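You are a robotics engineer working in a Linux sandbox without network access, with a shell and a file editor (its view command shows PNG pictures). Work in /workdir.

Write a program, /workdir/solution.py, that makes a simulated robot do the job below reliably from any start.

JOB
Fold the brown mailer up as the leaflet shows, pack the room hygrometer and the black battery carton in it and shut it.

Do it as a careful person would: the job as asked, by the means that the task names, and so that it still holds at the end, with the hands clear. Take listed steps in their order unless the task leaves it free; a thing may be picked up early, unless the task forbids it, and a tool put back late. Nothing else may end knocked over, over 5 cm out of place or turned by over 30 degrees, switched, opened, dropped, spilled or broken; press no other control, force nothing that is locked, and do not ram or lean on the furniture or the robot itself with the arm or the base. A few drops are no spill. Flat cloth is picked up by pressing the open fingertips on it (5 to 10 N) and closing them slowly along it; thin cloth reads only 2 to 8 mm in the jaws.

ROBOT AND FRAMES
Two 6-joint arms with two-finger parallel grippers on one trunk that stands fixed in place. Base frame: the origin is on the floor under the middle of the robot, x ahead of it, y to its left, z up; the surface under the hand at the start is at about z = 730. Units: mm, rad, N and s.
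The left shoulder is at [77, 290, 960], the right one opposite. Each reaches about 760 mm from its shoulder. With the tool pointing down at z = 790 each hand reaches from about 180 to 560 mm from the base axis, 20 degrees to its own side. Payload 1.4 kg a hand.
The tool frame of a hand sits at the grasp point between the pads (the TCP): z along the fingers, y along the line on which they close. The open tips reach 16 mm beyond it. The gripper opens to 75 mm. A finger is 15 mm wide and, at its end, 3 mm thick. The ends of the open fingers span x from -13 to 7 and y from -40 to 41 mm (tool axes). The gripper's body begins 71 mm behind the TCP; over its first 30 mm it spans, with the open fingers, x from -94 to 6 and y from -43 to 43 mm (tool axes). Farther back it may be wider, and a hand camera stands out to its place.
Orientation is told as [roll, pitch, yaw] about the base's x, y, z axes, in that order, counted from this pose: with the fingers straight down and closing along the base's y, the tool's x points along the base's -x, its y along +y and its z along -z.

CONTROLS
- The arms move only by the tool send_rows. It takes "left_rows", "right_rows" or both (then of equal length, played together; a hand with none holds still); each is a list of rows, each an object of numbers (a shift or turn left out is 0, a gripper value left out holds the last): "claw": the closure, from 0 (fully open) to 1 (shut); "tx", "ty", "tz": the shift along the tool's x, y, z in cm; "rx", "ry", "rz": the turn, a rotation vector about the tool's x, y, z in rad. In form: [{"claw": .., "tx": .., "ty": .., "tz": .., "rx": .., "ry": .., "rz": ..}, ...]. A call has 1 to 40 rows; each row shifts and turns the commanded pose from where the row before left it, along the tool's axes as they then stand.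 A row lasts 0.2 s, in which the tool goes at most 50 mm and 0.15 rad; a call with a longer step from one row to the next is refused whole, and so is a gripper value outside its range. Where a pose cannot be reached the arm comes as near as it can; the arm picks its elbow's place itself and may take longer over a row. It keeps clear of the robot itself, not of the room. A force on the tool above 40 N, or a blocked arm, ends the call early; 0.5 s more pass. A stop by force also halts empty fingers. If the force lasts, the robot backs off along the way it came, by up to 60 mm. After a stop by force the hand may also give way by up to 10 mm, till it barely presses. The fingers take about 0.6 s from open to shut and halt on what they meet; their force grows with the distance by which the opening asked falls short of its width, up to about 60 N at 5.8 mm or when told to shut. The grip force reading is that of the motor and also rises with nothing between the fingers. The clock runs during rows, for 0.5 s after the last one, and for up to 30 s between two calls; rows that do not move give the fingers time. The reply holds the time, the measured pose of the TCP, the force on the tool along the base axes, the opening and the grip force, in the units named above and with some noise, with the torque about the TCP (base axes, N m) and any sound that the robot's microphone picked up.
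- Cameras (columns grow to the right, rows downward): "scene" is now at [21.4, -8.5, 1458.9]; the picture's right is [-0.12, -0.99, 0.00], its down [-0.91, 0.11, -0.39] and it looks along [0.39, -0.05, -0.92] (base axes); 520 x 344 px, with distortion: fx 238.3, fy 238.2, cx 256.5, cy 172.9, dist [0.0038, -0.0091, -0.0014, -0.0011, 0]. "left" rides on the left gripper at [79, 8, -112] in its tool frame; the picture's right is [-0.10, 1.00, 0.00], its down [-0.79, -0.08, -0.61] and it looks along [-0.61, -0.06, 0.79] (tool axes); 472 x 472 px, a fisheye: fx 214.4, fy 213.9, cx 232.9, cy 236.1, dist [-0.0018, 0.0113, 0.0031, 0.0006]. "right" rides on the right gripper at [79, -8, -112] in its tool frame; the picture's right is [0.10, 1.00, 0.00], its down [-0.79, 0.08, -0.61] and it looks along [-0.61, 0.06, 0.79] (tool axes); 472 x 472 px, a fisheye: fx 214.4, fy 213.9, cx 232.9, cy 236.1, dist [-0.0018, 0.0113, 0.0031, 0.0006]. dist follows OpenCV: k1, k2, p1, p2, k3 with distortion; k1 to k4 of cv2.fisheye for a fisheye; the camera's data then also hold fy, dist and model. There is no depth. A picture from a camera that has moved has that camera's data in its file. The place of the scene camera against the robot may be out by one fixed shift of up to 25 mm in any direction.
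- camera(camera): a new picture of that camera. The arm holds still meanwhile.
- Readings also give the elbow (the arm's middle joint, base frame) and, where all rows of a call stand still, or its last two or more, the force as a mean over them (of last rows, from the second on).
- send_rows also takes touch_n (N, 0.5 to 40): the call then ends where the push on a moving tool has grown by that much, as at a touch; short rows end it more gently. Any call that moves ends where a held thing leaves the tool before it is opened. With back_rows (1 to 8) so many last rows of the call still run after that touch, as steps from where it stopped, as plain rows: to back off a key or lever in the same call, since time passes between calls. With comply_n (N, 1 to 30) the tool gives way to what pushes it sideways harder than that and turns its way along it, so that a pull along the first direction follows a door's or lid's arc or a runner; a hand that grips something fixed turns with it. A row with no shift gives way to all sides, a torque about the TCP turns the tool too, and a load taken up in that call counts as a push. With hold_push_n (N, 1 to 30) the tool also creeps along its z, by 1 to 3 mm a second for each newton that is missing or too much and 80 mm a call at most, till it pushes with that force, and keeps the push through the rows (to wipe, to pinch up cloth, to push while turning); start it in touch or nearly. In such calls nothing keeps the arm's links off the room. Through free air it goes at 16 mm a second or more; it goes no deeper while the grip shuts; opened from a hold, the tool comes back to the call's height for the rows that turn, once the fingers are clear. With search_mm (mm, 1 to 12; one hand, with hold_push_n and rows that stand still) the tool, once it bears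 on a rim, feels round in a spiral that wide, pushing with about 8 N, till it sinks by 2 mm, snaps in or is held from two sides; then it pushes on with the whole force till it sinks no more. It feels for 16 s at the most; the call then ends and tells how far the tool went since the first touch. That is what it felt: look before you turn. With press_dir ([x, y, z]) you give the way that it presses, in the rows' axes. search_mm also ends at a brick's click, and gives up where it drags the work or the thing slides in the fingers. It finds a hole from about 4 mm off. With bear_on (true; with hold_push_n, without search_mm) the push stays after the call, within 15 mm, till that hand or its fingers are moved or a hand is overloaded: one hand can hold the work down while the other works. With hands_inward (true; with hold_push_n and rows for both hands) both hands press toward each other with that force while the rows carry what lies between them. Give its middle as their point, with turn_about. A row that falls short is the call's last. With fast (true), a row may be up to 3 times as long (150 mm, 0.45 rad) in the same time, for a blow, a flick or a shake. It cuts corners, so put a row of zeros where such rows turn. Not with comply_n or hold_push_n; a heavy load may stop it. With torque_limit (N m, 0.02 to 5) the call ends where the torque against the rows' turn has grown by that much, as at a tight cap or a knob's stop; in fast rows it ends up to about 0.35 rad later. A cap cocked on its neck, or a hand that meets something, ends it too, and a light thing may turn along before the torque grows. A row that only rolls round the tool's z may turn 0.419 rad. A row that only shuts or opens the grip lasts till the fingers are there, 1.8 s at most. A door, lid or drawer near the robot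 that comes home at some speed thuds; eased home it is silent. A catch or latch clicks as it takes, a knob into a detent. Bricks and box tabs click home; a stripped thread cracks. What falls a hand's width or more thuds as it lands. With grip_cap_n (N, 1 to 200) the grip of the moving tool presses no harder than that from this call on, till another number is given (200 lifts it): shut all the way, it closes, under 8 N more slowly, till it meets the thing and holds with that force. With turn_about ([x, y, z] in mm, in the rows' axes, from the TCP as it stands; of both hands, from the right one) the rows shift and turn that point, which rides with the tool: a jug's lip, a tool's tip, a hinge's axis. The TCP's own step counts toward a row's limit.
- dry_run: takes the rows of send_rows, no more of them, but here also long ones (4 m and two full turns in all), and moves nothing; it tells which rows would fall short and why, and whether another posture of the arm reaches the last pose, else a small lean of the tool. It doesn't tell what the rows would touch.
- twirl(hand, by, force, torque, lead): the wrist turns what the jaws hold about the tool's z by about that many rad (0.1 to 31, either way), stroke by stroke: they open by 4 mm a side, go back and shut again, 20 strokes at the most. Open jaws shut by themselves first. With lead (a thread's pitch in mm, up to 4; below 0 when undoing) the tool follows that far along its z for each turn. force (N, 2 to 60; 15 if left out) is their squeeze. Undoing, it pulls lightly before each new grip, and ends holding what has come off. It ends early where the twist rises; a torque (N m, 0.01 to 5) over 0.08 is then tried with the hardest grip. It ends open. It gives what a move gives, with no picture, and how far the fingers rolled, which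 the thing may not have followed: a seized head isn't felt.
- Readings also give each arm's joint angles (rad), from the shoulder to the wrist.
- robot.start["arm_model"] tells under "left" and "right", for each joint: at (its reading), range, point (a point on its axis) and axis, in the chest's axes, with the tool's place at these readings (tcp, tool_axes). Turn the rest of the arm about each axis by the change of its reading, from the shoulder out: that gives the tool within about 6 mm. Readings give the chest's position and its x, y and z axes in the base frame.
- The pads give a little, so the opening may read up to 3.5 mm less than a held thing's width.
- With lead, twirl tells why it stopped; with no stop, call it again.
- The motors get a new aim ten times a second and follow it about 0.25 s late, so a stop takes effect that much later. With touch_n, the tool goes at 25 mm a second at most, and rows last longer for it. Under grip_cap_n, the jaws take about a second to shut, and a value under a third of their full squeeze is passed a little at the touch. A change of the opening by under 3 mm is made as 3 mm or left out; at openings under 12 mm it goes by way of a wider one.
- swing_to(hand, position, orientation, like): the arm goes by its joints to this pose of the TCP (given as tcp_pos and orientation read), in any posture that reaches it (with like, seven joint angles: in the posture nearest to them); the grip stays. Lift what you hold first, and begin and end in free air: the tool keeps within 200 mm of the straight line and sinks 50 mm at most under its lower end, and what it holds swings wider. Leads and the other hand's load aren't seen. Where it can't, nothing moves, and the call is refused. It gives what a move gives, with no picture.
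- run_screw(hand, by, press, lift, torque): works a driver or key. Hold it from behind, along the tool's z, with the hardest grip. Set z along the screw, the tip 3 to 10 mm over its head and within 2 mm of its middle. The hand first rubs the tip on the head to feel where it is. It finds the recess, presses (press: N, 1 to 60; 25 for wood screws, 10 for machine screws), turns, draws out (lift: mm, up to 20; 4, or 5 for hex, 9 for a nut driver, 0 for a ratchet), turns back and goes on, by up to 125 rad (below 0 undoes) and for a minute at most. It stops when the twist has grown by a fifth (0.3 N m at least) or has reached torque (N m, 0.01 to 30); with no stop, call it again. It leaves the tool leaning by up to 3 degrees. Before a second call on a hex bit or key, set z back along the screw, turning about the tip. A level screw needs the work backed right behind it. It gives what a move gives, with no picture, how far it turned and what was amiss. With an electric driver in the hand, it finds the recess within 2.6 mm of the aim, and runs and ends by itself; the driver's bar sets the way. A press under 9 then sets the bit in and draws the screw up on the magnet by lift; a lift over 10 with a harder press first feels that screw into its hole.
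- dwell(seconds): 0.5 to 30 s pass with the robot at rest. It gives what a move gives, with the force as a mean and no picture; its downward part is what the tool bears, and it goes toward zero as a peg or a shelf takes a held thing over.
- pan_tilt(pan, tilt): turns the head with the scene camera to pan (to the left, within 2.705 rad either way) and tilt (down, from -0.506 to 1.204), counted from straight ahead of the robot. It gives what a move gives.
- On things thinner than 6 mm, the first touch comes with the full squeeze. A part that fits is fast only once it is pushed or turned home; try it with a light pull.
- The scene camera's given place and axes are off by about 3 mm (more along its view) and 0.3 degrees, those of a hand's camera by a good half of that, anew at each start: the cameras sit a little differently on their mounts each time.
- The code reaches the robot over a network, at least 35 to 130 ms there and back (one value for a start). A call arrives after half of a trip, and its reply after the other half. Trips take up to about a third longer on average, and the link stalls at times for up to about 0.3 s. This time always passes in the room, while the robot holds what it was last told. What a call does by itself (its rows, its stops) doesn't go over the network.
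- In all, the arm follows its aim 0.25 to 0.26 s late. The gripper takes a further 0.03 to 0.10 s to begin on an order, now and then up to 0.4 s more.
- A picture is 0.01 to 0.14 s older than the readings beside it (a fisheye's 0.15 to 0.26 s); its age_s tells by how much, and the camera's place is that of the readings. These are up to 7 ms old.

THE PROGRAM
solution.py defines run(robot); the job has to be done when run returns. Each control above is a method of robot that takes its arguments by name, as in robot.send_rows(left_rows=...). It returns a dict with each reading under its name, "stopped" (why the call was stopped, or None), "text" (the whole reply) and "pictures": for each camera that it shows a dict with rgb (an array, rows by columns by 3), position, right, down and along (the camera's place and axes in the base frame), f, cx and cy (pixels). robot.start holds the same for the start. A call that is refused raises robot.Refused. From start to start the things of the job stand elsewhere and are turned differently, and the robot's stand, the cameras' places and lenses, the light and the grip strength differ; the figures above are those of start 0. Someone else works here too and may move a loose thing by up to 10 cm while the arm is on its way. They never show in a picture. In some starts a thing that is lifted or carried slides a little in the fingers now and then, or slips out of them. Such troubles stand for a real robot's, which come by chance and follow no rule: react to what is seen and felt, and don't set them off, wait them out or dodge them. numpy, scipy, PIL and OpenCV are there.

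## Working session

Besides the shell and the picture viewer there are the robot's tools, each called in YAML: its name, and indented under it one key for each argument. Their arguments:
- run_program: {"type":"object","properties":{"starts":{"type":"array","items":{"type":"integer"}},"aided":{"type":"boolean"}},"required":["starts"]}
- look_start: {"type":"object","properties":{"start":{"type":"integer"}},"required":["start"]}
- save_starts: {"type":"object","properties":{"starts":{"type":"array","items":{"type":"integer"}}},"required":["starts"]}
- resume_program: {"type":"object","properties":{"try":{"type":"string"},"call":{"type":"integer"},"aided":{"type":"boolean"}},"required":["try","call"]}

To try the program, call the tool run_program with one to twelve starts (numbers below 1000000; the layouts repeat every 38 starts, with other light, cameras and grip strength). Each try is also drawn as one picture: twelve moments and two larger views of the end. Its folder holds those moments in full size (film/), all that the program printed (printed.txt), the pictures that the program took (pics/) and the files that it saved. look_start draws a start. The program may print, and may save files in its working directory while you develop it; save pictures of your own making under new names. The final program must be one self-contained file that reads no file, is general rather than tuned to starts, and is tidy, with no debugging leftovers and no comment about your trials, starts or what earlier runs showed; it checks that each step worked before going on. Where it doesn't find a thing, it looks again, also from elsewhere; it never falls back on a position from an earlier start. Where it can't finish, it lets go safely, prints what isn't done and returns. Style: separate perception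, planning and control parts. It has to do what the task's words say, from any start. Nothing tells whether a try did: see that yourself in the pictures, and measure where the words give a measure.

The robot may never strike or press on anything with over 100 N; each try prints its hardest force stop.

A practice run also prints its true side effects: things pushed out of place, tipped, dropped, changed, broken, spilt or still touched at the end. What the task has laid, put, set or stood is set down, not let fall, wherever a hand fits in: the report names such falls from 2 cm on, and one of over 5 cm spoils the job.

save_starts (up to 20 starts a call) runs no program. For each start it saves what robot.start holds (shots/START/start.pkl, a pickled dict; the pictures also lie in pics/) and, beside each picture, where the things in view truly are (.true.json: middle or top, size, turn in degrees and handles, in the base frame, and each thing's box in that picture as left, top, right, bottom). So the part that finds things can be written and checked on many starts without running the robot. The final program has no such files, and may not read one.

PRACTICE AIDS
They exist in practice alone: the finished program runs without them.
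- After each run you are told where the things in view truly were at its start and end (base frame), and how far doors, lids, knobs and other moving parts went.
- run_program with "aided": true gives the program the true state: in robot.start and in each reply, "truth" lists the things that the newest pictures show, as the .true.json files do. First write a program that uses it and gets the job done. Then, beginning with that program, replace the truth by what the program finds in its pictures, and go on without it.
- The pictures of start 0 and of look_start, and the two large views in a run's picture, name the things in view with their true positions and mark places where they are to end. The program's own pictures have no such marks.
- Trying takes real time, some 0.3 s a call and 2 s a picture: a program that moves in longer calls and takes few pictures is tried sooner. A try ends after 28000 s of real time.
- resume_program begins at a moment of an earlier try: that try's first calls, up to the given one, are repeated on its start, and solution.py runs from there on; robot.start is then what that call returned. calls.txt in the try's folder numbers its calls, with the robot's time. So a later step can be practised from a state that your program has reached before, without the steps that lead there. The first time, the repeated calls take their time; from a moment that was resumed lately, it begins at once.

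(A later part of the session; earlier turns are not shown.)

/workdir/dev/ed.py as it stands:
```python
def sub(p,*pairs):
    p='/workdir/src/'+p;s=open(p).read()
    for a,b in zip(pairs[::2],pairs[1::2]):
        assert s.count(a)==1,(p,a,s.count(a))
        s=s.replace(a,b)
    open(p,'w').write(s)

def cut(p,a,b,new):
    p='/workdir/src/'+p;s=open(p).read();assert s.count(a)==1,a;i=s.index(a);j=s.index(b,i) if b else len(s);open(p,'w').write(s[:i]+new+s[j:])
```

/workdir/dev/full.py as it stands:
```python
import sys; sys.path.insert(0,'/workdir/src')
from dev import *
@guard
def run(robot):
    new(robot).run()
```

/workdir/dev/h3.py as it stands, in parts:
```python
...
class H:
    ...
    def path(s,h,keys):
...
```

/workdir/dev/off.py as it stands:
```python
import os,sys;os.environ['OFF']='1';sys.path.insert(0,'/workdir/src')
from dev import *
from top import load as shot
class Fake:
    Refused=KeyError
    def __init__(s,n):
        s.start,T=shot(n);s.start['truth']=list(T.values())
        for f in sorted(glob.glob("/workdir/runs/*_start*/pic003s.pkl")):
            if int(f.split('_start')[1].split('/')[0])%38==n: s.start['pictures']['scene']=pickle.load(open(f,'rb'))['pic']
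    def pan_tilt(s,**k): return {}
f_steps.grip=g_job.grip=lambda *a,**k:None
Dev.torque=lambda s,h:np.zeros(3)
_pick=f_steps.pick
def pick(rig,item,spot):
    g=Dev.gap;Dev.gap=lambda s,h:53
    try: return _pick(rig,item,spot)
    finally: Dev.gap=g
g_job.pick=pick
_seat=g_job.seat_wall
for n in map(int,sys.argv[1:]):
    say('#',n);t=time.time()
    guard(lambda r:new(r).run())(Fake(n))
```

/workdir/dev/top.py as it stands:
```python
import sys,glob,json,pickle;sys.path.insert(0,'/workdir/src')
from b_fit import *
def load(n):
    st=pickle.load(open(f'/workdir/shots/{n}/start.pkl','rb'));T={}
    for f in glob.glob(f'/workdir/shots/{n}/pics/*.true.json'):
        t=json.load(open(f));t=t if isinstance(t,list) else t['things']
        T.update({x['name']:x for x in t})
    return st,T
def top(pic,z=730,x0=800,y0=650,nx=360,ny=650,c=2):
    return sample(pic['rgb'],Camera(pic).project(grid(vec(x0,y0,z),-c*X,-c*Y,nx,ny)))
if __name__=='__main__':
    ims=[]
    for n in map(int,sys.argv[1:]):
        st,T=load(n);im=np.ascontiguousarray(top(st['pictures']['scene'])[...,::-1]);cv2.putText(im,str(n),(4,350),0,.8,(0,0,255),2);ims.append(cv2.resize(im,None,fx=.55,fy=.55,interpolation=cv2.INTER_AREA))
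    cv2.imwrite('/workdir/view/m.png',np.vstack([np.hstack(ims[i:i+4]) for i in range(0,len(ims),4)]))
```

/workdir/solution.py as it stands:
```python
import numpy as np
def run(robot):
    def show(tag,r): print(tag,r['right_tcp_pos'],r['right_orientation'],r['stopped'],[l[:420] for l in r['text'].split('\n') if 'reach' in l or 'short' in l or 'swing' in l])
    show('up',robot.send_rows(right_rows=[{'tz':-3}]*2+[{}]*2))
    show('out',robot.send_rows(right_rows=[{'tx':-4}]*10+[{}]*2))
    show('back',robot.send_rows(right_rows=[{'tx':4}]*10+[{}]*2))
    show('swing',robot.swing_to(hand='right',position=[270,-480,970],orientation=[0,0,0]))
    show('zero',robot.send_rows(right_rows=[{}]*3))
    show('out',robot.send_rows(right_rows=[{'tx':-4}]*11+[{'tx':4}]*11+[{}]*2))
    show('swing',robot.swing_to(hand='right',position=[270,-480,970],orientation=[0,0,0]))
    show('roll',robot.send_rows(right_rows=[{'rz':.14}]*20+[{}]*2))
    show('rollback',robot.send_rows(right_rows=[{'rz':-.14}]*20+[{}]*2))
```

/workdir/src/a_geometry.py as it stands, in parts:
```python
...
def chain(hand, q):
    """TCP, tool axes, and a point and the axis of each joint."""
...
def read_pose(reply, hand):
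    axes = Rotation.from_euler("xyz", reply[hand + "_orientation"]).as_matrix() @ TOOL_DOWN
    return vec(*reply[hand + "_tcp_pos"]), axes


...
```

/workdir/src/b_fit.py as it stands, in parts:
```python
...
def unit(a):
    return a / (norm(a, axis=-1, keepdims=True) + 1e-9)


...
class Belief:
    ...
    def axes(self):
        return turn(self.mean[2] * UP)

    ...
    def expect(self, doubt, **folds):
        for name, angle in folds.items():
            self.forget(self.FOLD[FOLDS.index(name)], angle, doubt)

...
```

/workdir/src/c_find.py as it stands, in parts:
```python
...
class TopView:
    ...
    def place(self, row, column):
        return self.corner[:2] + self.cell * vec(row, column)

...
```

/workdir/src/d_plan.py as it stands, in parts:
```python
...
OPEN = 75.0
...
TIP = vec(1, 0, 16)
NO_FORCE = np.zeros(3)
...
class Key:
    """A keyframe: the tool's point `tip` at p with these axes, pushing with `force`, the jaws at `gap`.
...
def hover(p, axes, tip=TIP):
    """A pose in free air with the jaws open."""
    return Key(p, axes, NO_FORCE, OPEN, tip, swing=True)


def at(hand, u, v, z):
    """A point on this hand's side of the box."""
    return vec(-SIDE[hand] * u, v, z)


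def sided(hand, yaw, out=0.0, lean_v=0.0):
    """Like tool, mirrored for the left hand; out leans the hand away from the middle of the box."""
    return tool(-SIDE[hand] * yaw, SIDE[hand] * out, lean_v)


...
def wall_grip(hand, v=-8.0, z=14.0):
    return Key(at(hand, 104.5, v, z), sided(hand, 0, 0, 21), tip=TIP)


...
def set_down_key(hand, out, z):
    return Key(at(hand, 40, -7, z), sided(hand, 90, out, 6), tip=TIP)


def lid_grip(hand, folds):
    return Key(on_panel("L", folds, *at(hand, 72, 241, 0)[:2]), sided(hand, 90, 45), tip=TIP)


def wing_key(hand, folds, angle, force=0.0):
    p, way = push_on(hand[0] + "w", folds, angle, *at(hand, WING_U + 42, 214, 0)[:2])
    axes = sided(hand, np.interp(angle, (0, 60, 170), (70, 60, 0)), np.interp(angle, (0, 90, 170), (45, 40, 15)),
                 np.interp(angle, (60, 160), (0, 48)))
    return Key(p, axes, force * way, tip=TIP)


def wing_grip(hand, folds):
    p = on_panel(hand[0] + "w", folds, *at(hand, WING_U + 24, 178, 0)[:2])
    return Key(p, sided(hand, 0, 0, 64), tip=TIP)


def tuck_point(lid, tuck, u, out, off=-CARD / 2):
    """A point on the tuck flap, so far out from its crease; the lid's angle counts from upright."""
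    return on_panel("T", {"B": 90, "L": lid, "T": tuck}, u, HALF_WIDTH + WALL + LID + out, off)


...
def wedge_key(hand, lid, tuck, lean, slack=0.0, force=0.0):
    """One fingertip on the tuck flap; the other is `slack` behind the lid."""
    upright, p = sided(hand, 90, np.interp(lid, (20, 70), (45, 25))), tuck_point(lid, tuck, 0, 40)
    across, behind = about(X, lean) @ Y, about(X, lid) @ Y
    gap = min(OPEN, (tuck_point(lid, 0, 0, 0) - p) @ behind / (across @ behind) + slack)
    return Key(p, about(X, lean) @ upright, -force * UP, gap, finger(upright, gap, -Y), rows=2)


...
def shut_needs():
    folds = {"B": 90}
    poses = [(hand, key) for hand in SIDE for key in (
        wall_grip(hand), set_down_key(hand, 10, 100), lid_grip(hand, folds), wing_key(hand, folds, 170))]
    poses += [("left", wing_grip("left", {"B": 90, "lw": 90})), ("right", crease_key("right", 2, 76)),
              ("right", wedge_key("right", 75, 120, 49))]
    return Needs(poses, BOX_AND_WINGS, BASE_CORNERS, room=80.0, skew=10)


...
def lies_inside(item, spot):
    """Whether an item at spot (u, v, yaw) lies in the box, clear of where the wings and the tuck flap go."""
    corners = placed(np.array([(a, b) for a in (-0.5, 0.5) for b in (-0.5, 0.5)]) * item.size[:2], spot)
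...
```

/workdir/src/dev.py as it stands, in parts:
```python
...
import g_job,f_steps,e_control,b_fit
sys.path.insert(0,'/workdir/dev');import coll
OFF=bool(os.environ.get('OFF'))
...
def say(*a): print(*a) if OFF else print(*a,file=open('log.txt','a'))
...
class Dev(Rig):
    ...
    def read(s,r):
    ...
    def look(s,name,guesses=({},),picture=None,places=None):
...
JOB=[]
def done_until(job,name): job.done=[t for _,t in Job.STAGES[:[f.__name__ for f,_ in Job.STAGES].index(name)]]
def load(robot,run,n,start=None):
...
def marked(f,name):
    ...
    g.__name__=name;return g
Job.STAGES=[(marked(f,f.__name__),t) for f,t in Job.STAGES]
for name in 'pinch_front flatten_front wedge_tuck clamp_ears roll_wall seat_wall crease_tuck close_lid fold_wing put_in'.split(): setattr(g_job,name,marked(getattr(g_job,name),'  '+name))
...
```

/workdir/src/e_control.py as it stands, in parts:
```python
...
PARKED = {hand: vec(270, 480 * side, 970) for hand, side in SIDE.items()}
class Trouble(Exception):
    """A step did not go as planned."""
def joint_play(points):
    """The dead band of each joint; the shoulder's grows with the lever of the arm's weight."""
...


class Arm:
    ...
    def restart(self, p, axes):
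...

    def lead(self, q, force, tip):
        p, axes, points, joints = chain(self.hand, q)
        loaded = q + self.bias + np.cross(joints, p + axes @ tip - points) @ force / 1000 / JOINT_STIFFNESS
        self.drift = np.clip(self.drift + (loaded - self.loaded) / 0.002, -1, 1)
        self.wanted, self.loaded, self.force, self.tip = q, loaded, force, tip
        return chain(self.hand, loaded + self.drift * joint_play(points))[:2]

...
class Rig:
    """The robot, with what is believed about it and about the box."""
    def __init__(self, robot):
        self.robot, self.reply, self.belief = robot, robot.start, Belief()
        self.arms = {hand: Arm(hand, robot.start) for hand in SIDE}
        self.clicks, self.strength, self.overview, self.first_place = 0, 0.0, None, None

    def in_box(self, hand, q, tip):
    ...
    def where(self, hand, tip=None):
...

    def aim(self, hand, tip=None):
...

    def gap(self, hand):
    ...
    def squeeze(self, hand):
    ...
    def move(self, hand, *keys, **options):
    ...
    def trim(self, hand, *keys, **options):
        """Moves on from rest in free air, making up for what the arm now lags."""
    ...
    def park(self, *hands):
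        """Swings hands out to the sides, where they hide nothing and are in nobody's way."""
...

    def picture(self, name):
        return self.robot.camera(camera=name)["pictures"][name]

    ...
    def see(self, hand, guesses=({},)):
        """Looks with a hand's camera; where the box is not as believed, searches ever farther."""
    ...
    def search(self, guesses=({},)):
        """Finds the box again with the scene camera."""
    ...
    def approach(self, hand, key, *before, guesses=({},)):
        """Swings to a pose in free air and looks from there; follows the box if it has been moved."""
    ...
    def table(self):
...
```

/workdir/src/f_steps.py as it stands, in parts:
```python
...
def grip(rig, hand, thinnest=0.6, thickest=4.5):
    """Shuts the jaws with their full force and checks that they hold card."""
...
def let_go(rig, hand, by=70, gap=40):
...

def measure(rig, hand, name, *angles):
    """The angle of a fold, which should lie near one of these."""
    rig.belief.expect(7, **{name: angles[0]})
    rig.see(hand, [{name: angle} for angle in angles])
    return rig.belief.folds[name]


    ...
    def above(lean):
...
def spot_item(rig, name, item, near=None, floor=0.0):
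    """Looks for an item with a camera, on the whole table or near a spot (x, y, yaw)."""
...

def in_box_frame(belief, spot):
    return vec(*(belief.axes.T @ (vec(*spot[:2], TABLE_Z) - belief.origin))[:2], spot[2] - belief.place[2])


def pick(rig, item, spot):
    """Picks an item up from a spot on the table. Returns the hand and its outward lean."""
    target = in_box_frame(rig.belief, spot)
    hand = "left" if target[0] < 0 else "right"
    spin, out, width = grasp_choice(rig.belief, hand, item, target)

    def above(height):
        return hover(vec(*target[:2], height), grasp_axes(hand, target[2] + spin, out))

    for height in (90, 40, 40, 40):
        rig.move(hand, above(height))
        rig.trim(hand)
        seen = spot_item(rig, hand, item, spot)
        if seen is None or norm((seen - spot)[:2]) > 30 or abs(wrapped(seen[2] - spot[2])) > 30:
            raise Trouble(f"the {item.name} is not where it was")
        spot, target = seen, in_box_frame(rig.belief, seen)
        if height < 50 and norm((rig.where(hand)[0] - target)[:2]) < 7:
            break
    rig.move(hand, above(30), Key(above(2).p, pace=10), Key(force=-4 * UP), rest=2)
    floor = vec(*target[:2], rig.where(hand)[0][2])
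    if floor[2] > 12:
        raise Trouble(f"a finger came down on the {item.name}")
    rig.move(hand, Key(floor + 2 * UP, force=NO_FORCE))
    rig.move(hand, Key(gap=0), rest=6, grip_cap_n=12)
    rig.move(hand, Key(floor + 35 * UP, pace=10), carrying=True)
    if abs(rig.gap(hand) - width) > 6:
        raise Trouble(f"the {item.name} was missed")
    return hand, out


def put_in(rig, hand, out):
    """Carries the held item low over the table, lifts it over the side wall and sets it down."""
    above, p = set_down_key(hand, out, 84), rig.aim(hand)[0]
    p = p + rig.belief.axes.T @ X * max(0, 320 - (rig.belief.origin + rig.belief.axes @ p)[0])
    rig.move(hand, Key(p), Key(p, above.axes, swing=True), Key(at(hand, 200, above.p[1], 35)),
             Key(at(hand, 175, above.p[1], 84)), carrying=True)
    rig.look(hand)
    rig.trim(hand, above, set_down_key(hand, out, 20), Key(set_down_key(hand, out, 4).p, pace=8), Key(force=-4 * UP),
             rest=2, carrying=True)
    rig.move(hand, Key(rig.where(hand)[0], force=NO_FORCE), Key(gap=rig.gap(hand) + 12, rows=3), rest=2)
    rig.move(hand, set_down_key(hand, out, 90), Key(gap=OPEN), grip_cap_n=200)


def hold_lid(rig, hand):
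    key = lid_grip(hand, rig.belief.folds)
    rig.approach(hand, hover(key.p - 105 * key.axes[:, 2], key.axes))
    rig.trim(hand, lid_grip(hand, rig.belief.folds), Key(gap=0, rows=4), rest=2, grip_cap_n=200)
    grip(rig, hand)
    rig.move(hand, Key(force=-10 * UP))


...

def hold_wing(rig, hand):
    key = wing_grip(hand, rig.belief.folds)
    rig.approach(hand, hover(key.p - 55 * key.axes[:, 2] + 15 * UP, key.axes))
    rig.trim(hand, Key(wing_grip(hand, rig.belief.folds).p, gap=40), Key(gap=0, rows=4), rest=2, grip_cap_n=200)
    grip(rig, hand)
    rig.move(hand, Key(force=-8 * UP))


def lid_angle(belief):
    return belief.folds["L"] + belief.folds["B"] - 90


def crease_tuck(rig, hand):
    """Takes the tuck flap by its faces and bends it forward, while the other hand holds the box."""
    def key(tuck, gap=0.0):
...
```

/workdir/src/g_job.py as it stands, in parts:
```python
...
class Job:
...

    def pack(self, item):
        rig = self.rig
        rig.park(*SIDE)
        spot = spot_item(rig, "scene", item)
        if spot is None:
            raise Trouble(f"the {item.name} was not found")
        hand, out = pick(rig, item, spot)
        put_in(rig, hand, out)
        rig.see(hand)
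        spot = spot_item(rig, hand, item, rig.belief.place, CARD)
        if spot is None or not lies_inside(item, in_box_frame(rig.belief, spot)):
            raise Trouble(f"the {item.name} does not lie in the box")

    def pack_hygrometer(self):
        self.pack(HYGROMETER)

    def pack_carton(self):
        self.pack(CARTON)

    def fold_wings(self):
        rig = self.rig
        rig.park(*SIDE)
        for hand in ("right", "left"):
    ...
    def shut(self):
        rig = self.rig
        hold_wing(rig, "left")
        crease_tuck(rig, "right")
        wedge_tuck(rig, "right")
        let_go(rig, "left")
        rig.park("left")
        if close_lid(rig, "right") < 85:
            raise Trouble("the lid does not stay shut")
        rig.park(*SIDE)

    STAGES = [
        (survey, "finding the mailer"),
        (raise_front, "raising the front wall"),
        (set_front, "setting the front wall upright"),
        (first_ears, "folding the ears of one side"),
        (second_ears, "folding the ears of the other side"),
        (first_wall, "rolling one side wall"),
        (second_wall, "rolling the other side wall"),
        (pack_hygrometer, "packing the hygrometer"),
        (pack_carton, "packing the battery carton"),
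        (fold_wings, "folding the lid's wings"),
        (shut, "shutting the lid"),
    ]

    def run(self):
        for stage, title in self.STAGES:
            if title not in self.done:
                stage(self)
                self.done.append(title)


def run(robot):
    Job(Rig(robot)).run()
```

```bash
cd /workdir; cat > /tmp/e1.py <<'EOF'
import sys; sys.path.insert(0,'/workdir/dev')
from ed import sub, cut
E,F,G,D='src/e_control.py','src/f_steps.py','src/g_job.py','src/d_plan.py'
sub(E,'return chain(self.hand, loaded + self.drift * joint_play(points))[:2]','return chain(self.hand, np.clip(loaded + self.drift * joint_play(points), JOINT_LOW + 0.01, JOINT_HIGH - 0.01))[:2]')
sub(E,'''    def picture(self, name):
''','''    def home(self, hand):
        """Parks a hand by the robot's own swing, which also tells where its command stands."""
        self.read(self.robot.swing_to(hand=hand, position=PARKED[hand].tolist(), orientation=[0, 0, 0]))
        self.arms[hand].restart(*(read_pose(self.reply, hand) if self.reply["stopped"] else (PARKED[hand], TOOL_DOWN)))

    def picture(self, name):
''')
sub(E,'''self.clicks, self.strength, self.overview, self.first_place = 0, 0.0, None, None''','''self.clicks, self.strength, self.overview, self.first_place = 0, 0.0, None, None
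        self.laden = None''')
sub(F,'''def measure(rig, hand, name, *angles):''','''def withdraw(rig, hand):
    """Frees a hand from wherever it is and parks it, by whichever moves work."""
    def release():
        let_go(rig, hand, 60, min(OPEN, rig.gap(hand) + 20))

    def rise():
        p = rig.aim(hand, TIP)[0]
        rig.move(hand, Key(p + max(20, 110 - p[2]) * UP, force=NO_FORCE, tip=TIP))

    away = norm(read_pose(rig.reply, hand)[0] - PARKED[hand]) > 60
    for step in [release, rise, lambda: rig.park(hand)] * away + [lambda: rig.home(hand)]:
        try:
            step()
        except (Trouble, rig.robot.Refused):
            continue


def fold_choices(name):
    """The ways in which a fold may lie; a side wall counts as one."""
    if name[1:] != "o":
        return [{name: angle} for angle in (0, 15, 32, 50, 70, 89)]
    states = (0, 0, 0), (20, 5, 5), (45, 20, 20), (50, 48, 50), (70, 60, 70), (90, 82, 98)
    return [dict(zip((name, name[0] + "t", name[0] + "i"), angles)) for angles in states]


def take_stock(rig, names):
    """Finds the box again and measures these folds afresh, from above."""
    belief = rig.belief
    for name in names:
        belief.expect(8, **{fold: belief.folds[fold] for fold in fold_choices(name)[0]})
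    rig.search()
    for hand in SIDE:
        spot = vec(300, np.clip(belief.place[1] + 110 * SIDE[hand], -200, 200), 940)
        rig.move(hand, hover(belief.axes.T @ (spot - belief.origin), belief.axes.T @ TOOL_DOWN, np.zeros(3)), rest=2)
        picture = rig.picture(hand)
        for name in names:
            if name[0] != OTHER[hand][0]:
                belief.expect(8, **{fold: belief.folds[fold] for fold in fold_choices(name)[0]})
                rig.look(hand, [{}, *fold_choices(name)], picture)
        rig.park(hand)


def measure(rig, hand, name, *angles):''')
cut(F,'def hold_wing(rig, hand):','def lid_angle(belief):','''def hold_wing(rig, hand):
    rig.approach(hand, wing_hover(hand, rig.belief.folds), wing_hover(hand, rig.belief.folds, 110))
    rig.trim(hand, Key(wing_grip(hand, rig.belief.folds).p, gap=40), Key(gap=0, rows=4), rest=2, grip_cap_n=200)
    grip(rig, hand)
    rig.move(hand, Key(force=-8 * UP))


def leave_wing(rig, hand):
    folds = rig.belief.folds
    rig.move(hand, Key(force=NO_FORCE), Key(gap=40, rows=3), Key(wing_hover(hand, folds).p), Key(wing_hover(hand, folds, 150).p))
    rig.park(hand)


''')
sub(D,'''def tuck_point(''','''def wing_hover(hand, folds, aside=0):
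    key = wing_grip(hand, folds)
    return hover(key.p - 50 * key.axes[:, 2] + at(hand, aside, 0, 15), key.axes)


def tuck_point(''')
sub(D,'''("left", wing_grip("left", {"B": 90, "lw": 90}))''','''("left", wing_hover("left", {"B": 90, "lw": 90}))''')
sub(G,'''        let_go(rig, "left")
        rig.park("left")
        if close''','''        leave_wing(rig, "left")
        if close''')
cut(G,'    STAGES = [',None,'''    STAGES = [
        (survey, "finding the mailer", []),
        (raise_front, "raising the front wall", ["F"]),
        (set_front, "setting the front wall upright", ["F"]),
        (first_ears, "folding the ears of one side", ["F", "lfe", "lbe", "rfe", "rbe"]),
        (second_ears, "folding the ears of the other side", ["F", "lfe", "lbe", "rfe", "rbe"]),
        (first_wall, "rolling one side wall", ["B", "lo", "ro"]),
        (second_wall, "rolling the other side wall", ["lo", "ro"]),
        (pack_hygrometer, "packing the hygrometer", ["L"]),
        (pack_carton, "packing the battery carton", ["L"]),
        (fold_wings, "folding the lid's wings", ["L", "lw", "rw"]),
        (shut, "shutting the lid", ["L", "T"]),
    ]

    def attempt(self, stage, title, unsure):
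        """Runs a stage; after trouble the hands draw back and it starts again from what is then seen."""
        for again in range(4):
            try:
                if again and unsure:
                    take_stock(self.rig, unsure)
                stage(self)
                return True
            except (Trouble, self.rig.robot.Refused) as trouble:
                self.report(f"Trouble in {title}: {trouble}")
            for hand in sorted(SIDE, key=lambda hand: self.rig.gap(hand) < 12 and self.rig.squeeze(hand) > 20):
                withdraw(self.rig, hand)
        return False

    report = staticmethod(print)

    def run(self):
        for stage, title, unsure in self.STAGES:
            if title not in self.done:
                if not self.attempt(stage, title, unsure):
                    break
                self.done.append(title)
        undone = [title for _, title, _ in self.STAGES if title not in self.done]
        self.report("Not done: " + "; ".join(undone) if undone else "The mailer is folded, packed and shut.")


def run(robot):
    Job(Rig(robot)).run()
''')
sub('src/dev.py','''def done_until(job,name): job.done=[t for _,t in Job.STAGES[:[f.__name__ for f,_ in Job.STAGES].index(name)]]''','''def done_until(job,name): job.done=[t for _,t,_ in Job.STAGES[:[f.__name__ for f,_,_ in Job.STAGES].index(name)]]
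def report(text):
    e=sys.exc_info()[1];say('!!',text[:200],[f'{f.name}:{f.lineno}' for f in traceback.extract_tb(e.__traceback__)[1:] if 'dev.py' not in f.filename][:4] if e else '')
Job.report=staticmethod(report)''')
sub('src/dev.py','Job.STAGES=[(marked(f,f.__name__),t) for f,t in Job.STAGES]','Job.STAGES=[(marked(f,f.__name__),t,u) for f,t,u in Job.STAGES]')
EOF
python3 /tmp/e1.py; V=1 PC=8 CL=8 python3 dev/off.py 33 2>&1 | cut -c1-150 | tail -22
```

```text
   better_plac:20 place 390,80,-90 cost 0+0 here 350,80,-90 0+4 edge 192
== pack_hygrometer 350,80,-90
==   put_in 350,80,-90
== pack_carton 350,80,-90
==   put_in 350,80,-90
== fold_wings 350,80,-90
==   fold_wing 350,80,-90
==   fold_wing 350,80,-90
== shut 350,80,-90
hold_wing:397 clear 4,165,18 -96,-7,151
hold_wing:397 PANEL -1 fin lw -96,-7,151
==   crease_tuck 350,80,-90
==   wedge_tuck 350,80,-90
wedge_tuck:437 PANEL 6 body T 0,18,182
wedge_tuck:437 PANEL 2 body T 0,20,177
wedge_tuck:437 PANEL 0 body T 0,22,172
wedge_tuck:439 PANEL 0 body T 0,22,172
let_go:24 clear -12,37,13 -96,-21,142
shut:150 clear 3,48,17 -400,-80,240
shut:150 PANEL 0 fin lw -400,-80,240
==   close_lid 350,80,-90
END 201 lt=0 lo=0 li=0 rfe=-0 lbe=0 ro=0 F=0 rt=0 lfe=-0 ri=0 rbe=0 lw=0Traceback (most recent call last):
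  File "/tmp/e1.py", line 4, in <module>
    sub(E,'return chain(self.hand, loaded + self.drift * joint_play(points))[:2]','return chain(self.hand, np.clip(loaded + self.drift * joint_play(points), JOINT_LOW + 0.01, JOINT_HIGH - 0.01))[:2]')
    ~~~^^^^^^^^^^^^^^^^^^^^^^^^^^^^^^^^^^^^^^^^^^^^^^^^^^^^^^^^^^^^^^^^^^^^^^^^^^^^^^^^^^^^^^^^^^^^^^^^^^^^^^^^^^^^^^^^^^^^^^^^^^^^^^^^^^^^^^^^^^^^^^^^^^^^^^^^^^^^^^^^^^^^^^^^^^^^^^^^^^^^^^^^^^^^^^^^^
  File "/workdir/dev/ed.py", line 2, in sub
    p='/workdir/src/'+p;s=open(p).read()
                          ~~~~^^^
FileNotFoundError: [Errno 2] No such file or directory: '/workdir/src/src/e_control.py'
```

```bash
cd /workdir; sed -i "s#'src/#'#g" /tmp/e1.py; python3 /tmp/e1.py && V=1 PC=8 CL=8 python3 dev/off.py 33 2>&1 | cut -c1-150 | tail -22
```

```text
== pack_hygrometer 390,80,-90
==   put_in 390,80,-90
== pack_carton 390,80,-90
==   put_in 390,80,-90
== fold_wings 390,80,-90
hold_lid:414 clear 153,603,2 -146,71,250
==   fold_wing 390,80,-90
==   fold_wing 390,80,-90
fold_wing:425 clear 155,197,4 -183,89,199
fold_wing:427 clear 291,141,4 -133,89,149
== shut 390,80,-90
hold_wing:438 PANEL 6 fin lw -96,-3,149
==   crease_tuck 390,80,-90
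==   wedge_tuck 390,80,-90
wedge_tuck:479 clear 232,87,2 0,42,255
wedge_tuck:484 PANEL 6 body T 0,18,182
wedge_tuck:484 PANEL 2 body T 0,20,177
wedge_tuck:484 PANEL 0 body T 0,22,172
wedge_tuck:486 PANEL 0 body T 0,22,172
==   close_lid 390,80,-90
!! The mailer is folded, packed and shut. 
END 203 lt=0 lo=0 li=0 rfe=-0 lbe=0 ro=0 F=0 rt=0 lfe=-0 ri=0 rbe=0 lw=0
```

```bash
cd /workdir; cat > /tmp/e2.py <<'EOF'
import sys; sys.path.insert(0,'/workdir/dev')
from ed import sub, cut
E,F,G,D='e_control.py','f_steps.py','g_job.py','d_plan.py'
sub(D,'''        wall_grip(hand), set_down_key(hand, 10, 100), lid_grip(hand, folds), wing_key(hand, folds, 170))]''','''        wall_grip(hand), set_down_key(hand, 10, 100), lid_grip(hand, folds), wing_key(hand, folds, -25), wing_key(hand, folds, 170))]''')
sub(D,'''("right", wedge_key("right", 75, 120, 49))]''','''("right", wedge_key("right", 0, 30, 0, OPEN)), ("right", wedge_key("right", 75, 120, 49))]''')
sub(F,'''    def release():
        let_go(rig, hand, 60, min(OPEN, rig.gap(hand) + 20))
''','''    def release():
        if rig.laden == hand and rig.gap(hand) > 30:
            p = rig.aim(hand, TIP)[0]
            clear = set_down_key(hand, 0, p[2]).p if abs(p[0]) < HALF_LENGTH else at(hand, max(190, abs(p[0])), *p[1:])
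            rig.move(hand, Key(clear, tip=TIP))
            set_down(rig, hand, clear)
        let_go(rig, hand, 60, min(OPEN, rig.gap(hand) + 20))
''')
sub(F,'''        except (Trouble, rig.robot.Refused):
            continue
''','''        except (Trouble, rig.robot.Refused):
            continue
    rig.laden = None if rig.laden == hand else rig.laden
''')
cut(F,'def take_stock(','def measure(','''def overlook(rig, hand, x, y):
    """Holds a hand's camera high over a spot of the table."""
    box = rig.belief.axes
    rig.move(hand, hover(box.T @ (vec(x, y, 940) - rig.belief.origin), box.T @ TOOL_DOWN, np.zeros(3)), rest=2)


def take_stock(rig, names):
    """Finds the box again and measures these folds afresh, from above."""
    def doubt(name):
        rig.belief.expect(8, **{fold: rig.belief.folds[fold] for fold in fold_choices(name)[0]})

    for name in names:
        doubt(name)
    rig.search()
    for hand, side in SIDE.items():
        overlook(rig, hand, 300, np.clip(rig.belief.place[1] + 110 * side, -200, 200))
        picture = rig.picture(hand)
        for name in names:
            if name[0] != OTHER[hand][0]:
                doubt(name)
                rig.look(hand, [{}, *fold_choices(name)], picture)
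        rig.park(hand)


''')
sub(F,'''def in_box_frame(belief, spot):''','''def find_item(rig, item):
    """Looks for an item from the head, then from the hands over the box and the table."""
    for pan in (0, 0.3, -0.3):
        rig.robot.pan_tilt(pan=pan, tilt=1.1)
        spot = spot_item(rig, "scene", item)
        if spot is not None:
            return spot
    for y in (rig.belief.place[1], 230, -230, 400, -400):
        hand = "left" if y > 0 else "right"
        overlook(rig, hand, 300, y)
        spot = spot_item(rig, hand, item, vec(400, y, 0))
        rig.park(hand)
        if spot is not None:
            return spot
    raise Trouble(f"the {item.name} was not found")


def in_box_frame(belief, spot):''')
sub(F,'''    rig.move(hand, Key(gap=0), rest=6, grip_cap_n=12)
''','''    rig.move(hand, Key(gap=0), rest=6, grip_cap_n=12)
    rig.laden = hand
''')
cut(F,'    rig.trim(hand, above, set_down_key(hand, out, 20)','def hold_lid(','''    rig.trim(hand, above, carrying=True)
    set_down(rig, hand, above.p)
    rig.move(hand, set_down_key(hand, out, 90), Key(gap=OPEN), grip_cap_n=200)


def set_down(rig, hand, above):
    """Lowers the held item till it stands, then loosens the jaws."""
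    floor = above * vec(1, 1, 0)
    rig.move(hand, Key(floor + 20 * UP), Key(floor + 4 * UP, pace=8), Key(force=-4 * UP), rest=2, carrying=True)
    rig.move(hand, Key(rig.where(hand)[0], force=NO_FORCE), Key(gap=rig.gap(hand) + 12, rows=3), rest=2)
    rig.laden = None


def nudge(rig, hand, item, spot):
    """Slides an item that lies in the box away from the walls, under the shut fingertips."""
    start = vec(*np.clip(spot[:2], (-80, -42), (80, 42)), CARD + item.size[2])
    way, axes = (set_down_key(hand, 0, 0).p - vec(*spot[:2], 0)) * vec(1, 1, 0), sided(hand, 90, 5)
    rig.approach(hand, hover(start + 75 * UP, axes))
    rig.trim(hand, Key(gap=0, rows=3), Key(start + 8 * UP), Key(start, pace=4), Key(force=-4 * UP),
             Key(start + way, force=2 * unit(way) - 4 * UP, pace=5), rest=3)
    rig.move(hand, Key(force=NO_FORCE), Key(start + way + 75 * UP), Key(gap=OPEN))


''')
cut(G,'    def pack(self, item):','    def pack_hygrometer','''    def pack(self, item):
        rig = self.rig
        rig.park(*SIDE)
        spot = find_item(rig, item)
        target = in_box_frame(rig.belief, spot)
        hand = "left" if target[0] < 0 else "right"
        if abs(target[0]) > HALF_LENGTH or abs(target[1]) > HALF_WIDTH:
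            put_in(rig, hand, pick(rig, hand, item, spot))
        else:
            rig.move(hand, hover(set_down_key(hand, 10, 90).p, set_down_key(hand, 10, 90).axes))
        for _ in range(4):
            rig.see(hand)
            spot = spot_item(rig, hand, item, rig.belief.place, CARD)
            target = None if spot is None else in_box_frame(rig.belief, spot)
            if spot is None or abs(target[0]) > HALF_LENGTH or abs(target[1]) > HALF_WIDTH:
                break
            if lies_inside(item, target):
                return
            nudge(rig, hand, item, target)
        raise Trouble(f"the {item.name} does not lie in the box")

''')
sub(F,'''def pick(rig, item, spot):
    """Picks an item up from a spot on the table. Returns the hand and its outward lean."""
    target = in_box_frame(rig.belief, spot)
    hand = "left" if target[0] < 0 else "right"
''','''def pick(rig, hand, item, spot):
    """Picks an item up from a spot on the table. Returns the hand's outward lean."""
    target = in_box_frame(rig.belief, spot)
''')
sub(F,'''        raise Trouble(f"the {item.name} was missed")
    return hand, out''','''        raise Trouble(f"the {item.name} was missed")
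    return out''')
EOF
python3 /tmp/e2.py; sed -i 's/def pick(rig,item,spot):/def pick(rig,*a):/; s/_pick(rig,item,spot)/_pick(rig,*a)/' dev/off.py; V=1 PC=8 CL=8 python3 dev/off.py 33 2>&1 | cut -c1-150 | tail -22 | grep -v '^==\|wedge_tuck:48'
cat > dev/build.py <<'EOF'
import re,sys
parts=[open(f'/workdir/src/{n}.py').read() for n in 'a_geometry b_fit c_find d_plan e_control f_steps g_job'.split()]
text='\n\n'.join(re.sub(r'^from [a-g]_\w+ import \*\n+','',p,flags=re.M).strip('\n')+'\n' for p in parts)
open(sys.argv[1] if len(sys.argv)>1 else '/workdir/solution.py','w').write(text)
print(len(text.split('\n')),'lines')
EOF
python3 dev/build.py /tmp/s.py; python3 -m pyflakes /tmp/s.py 2>&1 | head
```

```text
   better_plac:20 place 390,20,-90 cost 0+0 here 350,80,-90 0+15 edge 192
carry:137 PANEL -1 body L -44,32,14
   better_plac:20 place 390,20,-90 cost 0+0 here 390,20,-90 0+0 edge 192
hold_wing:485 PANEL 7 fin lw -96,-3,149
wedge_tuck:531 PANEL 6 body T 0,18,182
wedge_tuck:531 PANEL 2 body T 0,20,177
wedge_tuck:531 PANEL 0 body T 0,22,172
wedge_tuck:533 PANEL 0 body T 0,22,172
!! The mailer is folded, packed and shut. 
END 207 lt=0 lo=0 li=0 rfe=-0 lbe=0 ro=0 F=0 rt=0 lfe=-0 ri=0 rbe=0 lw=0
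2030 lines
python3.13: No module named pyflakes
```

```bash
cd /workdir; cp dev/full.py solution.py
```

```text
(no output)
```

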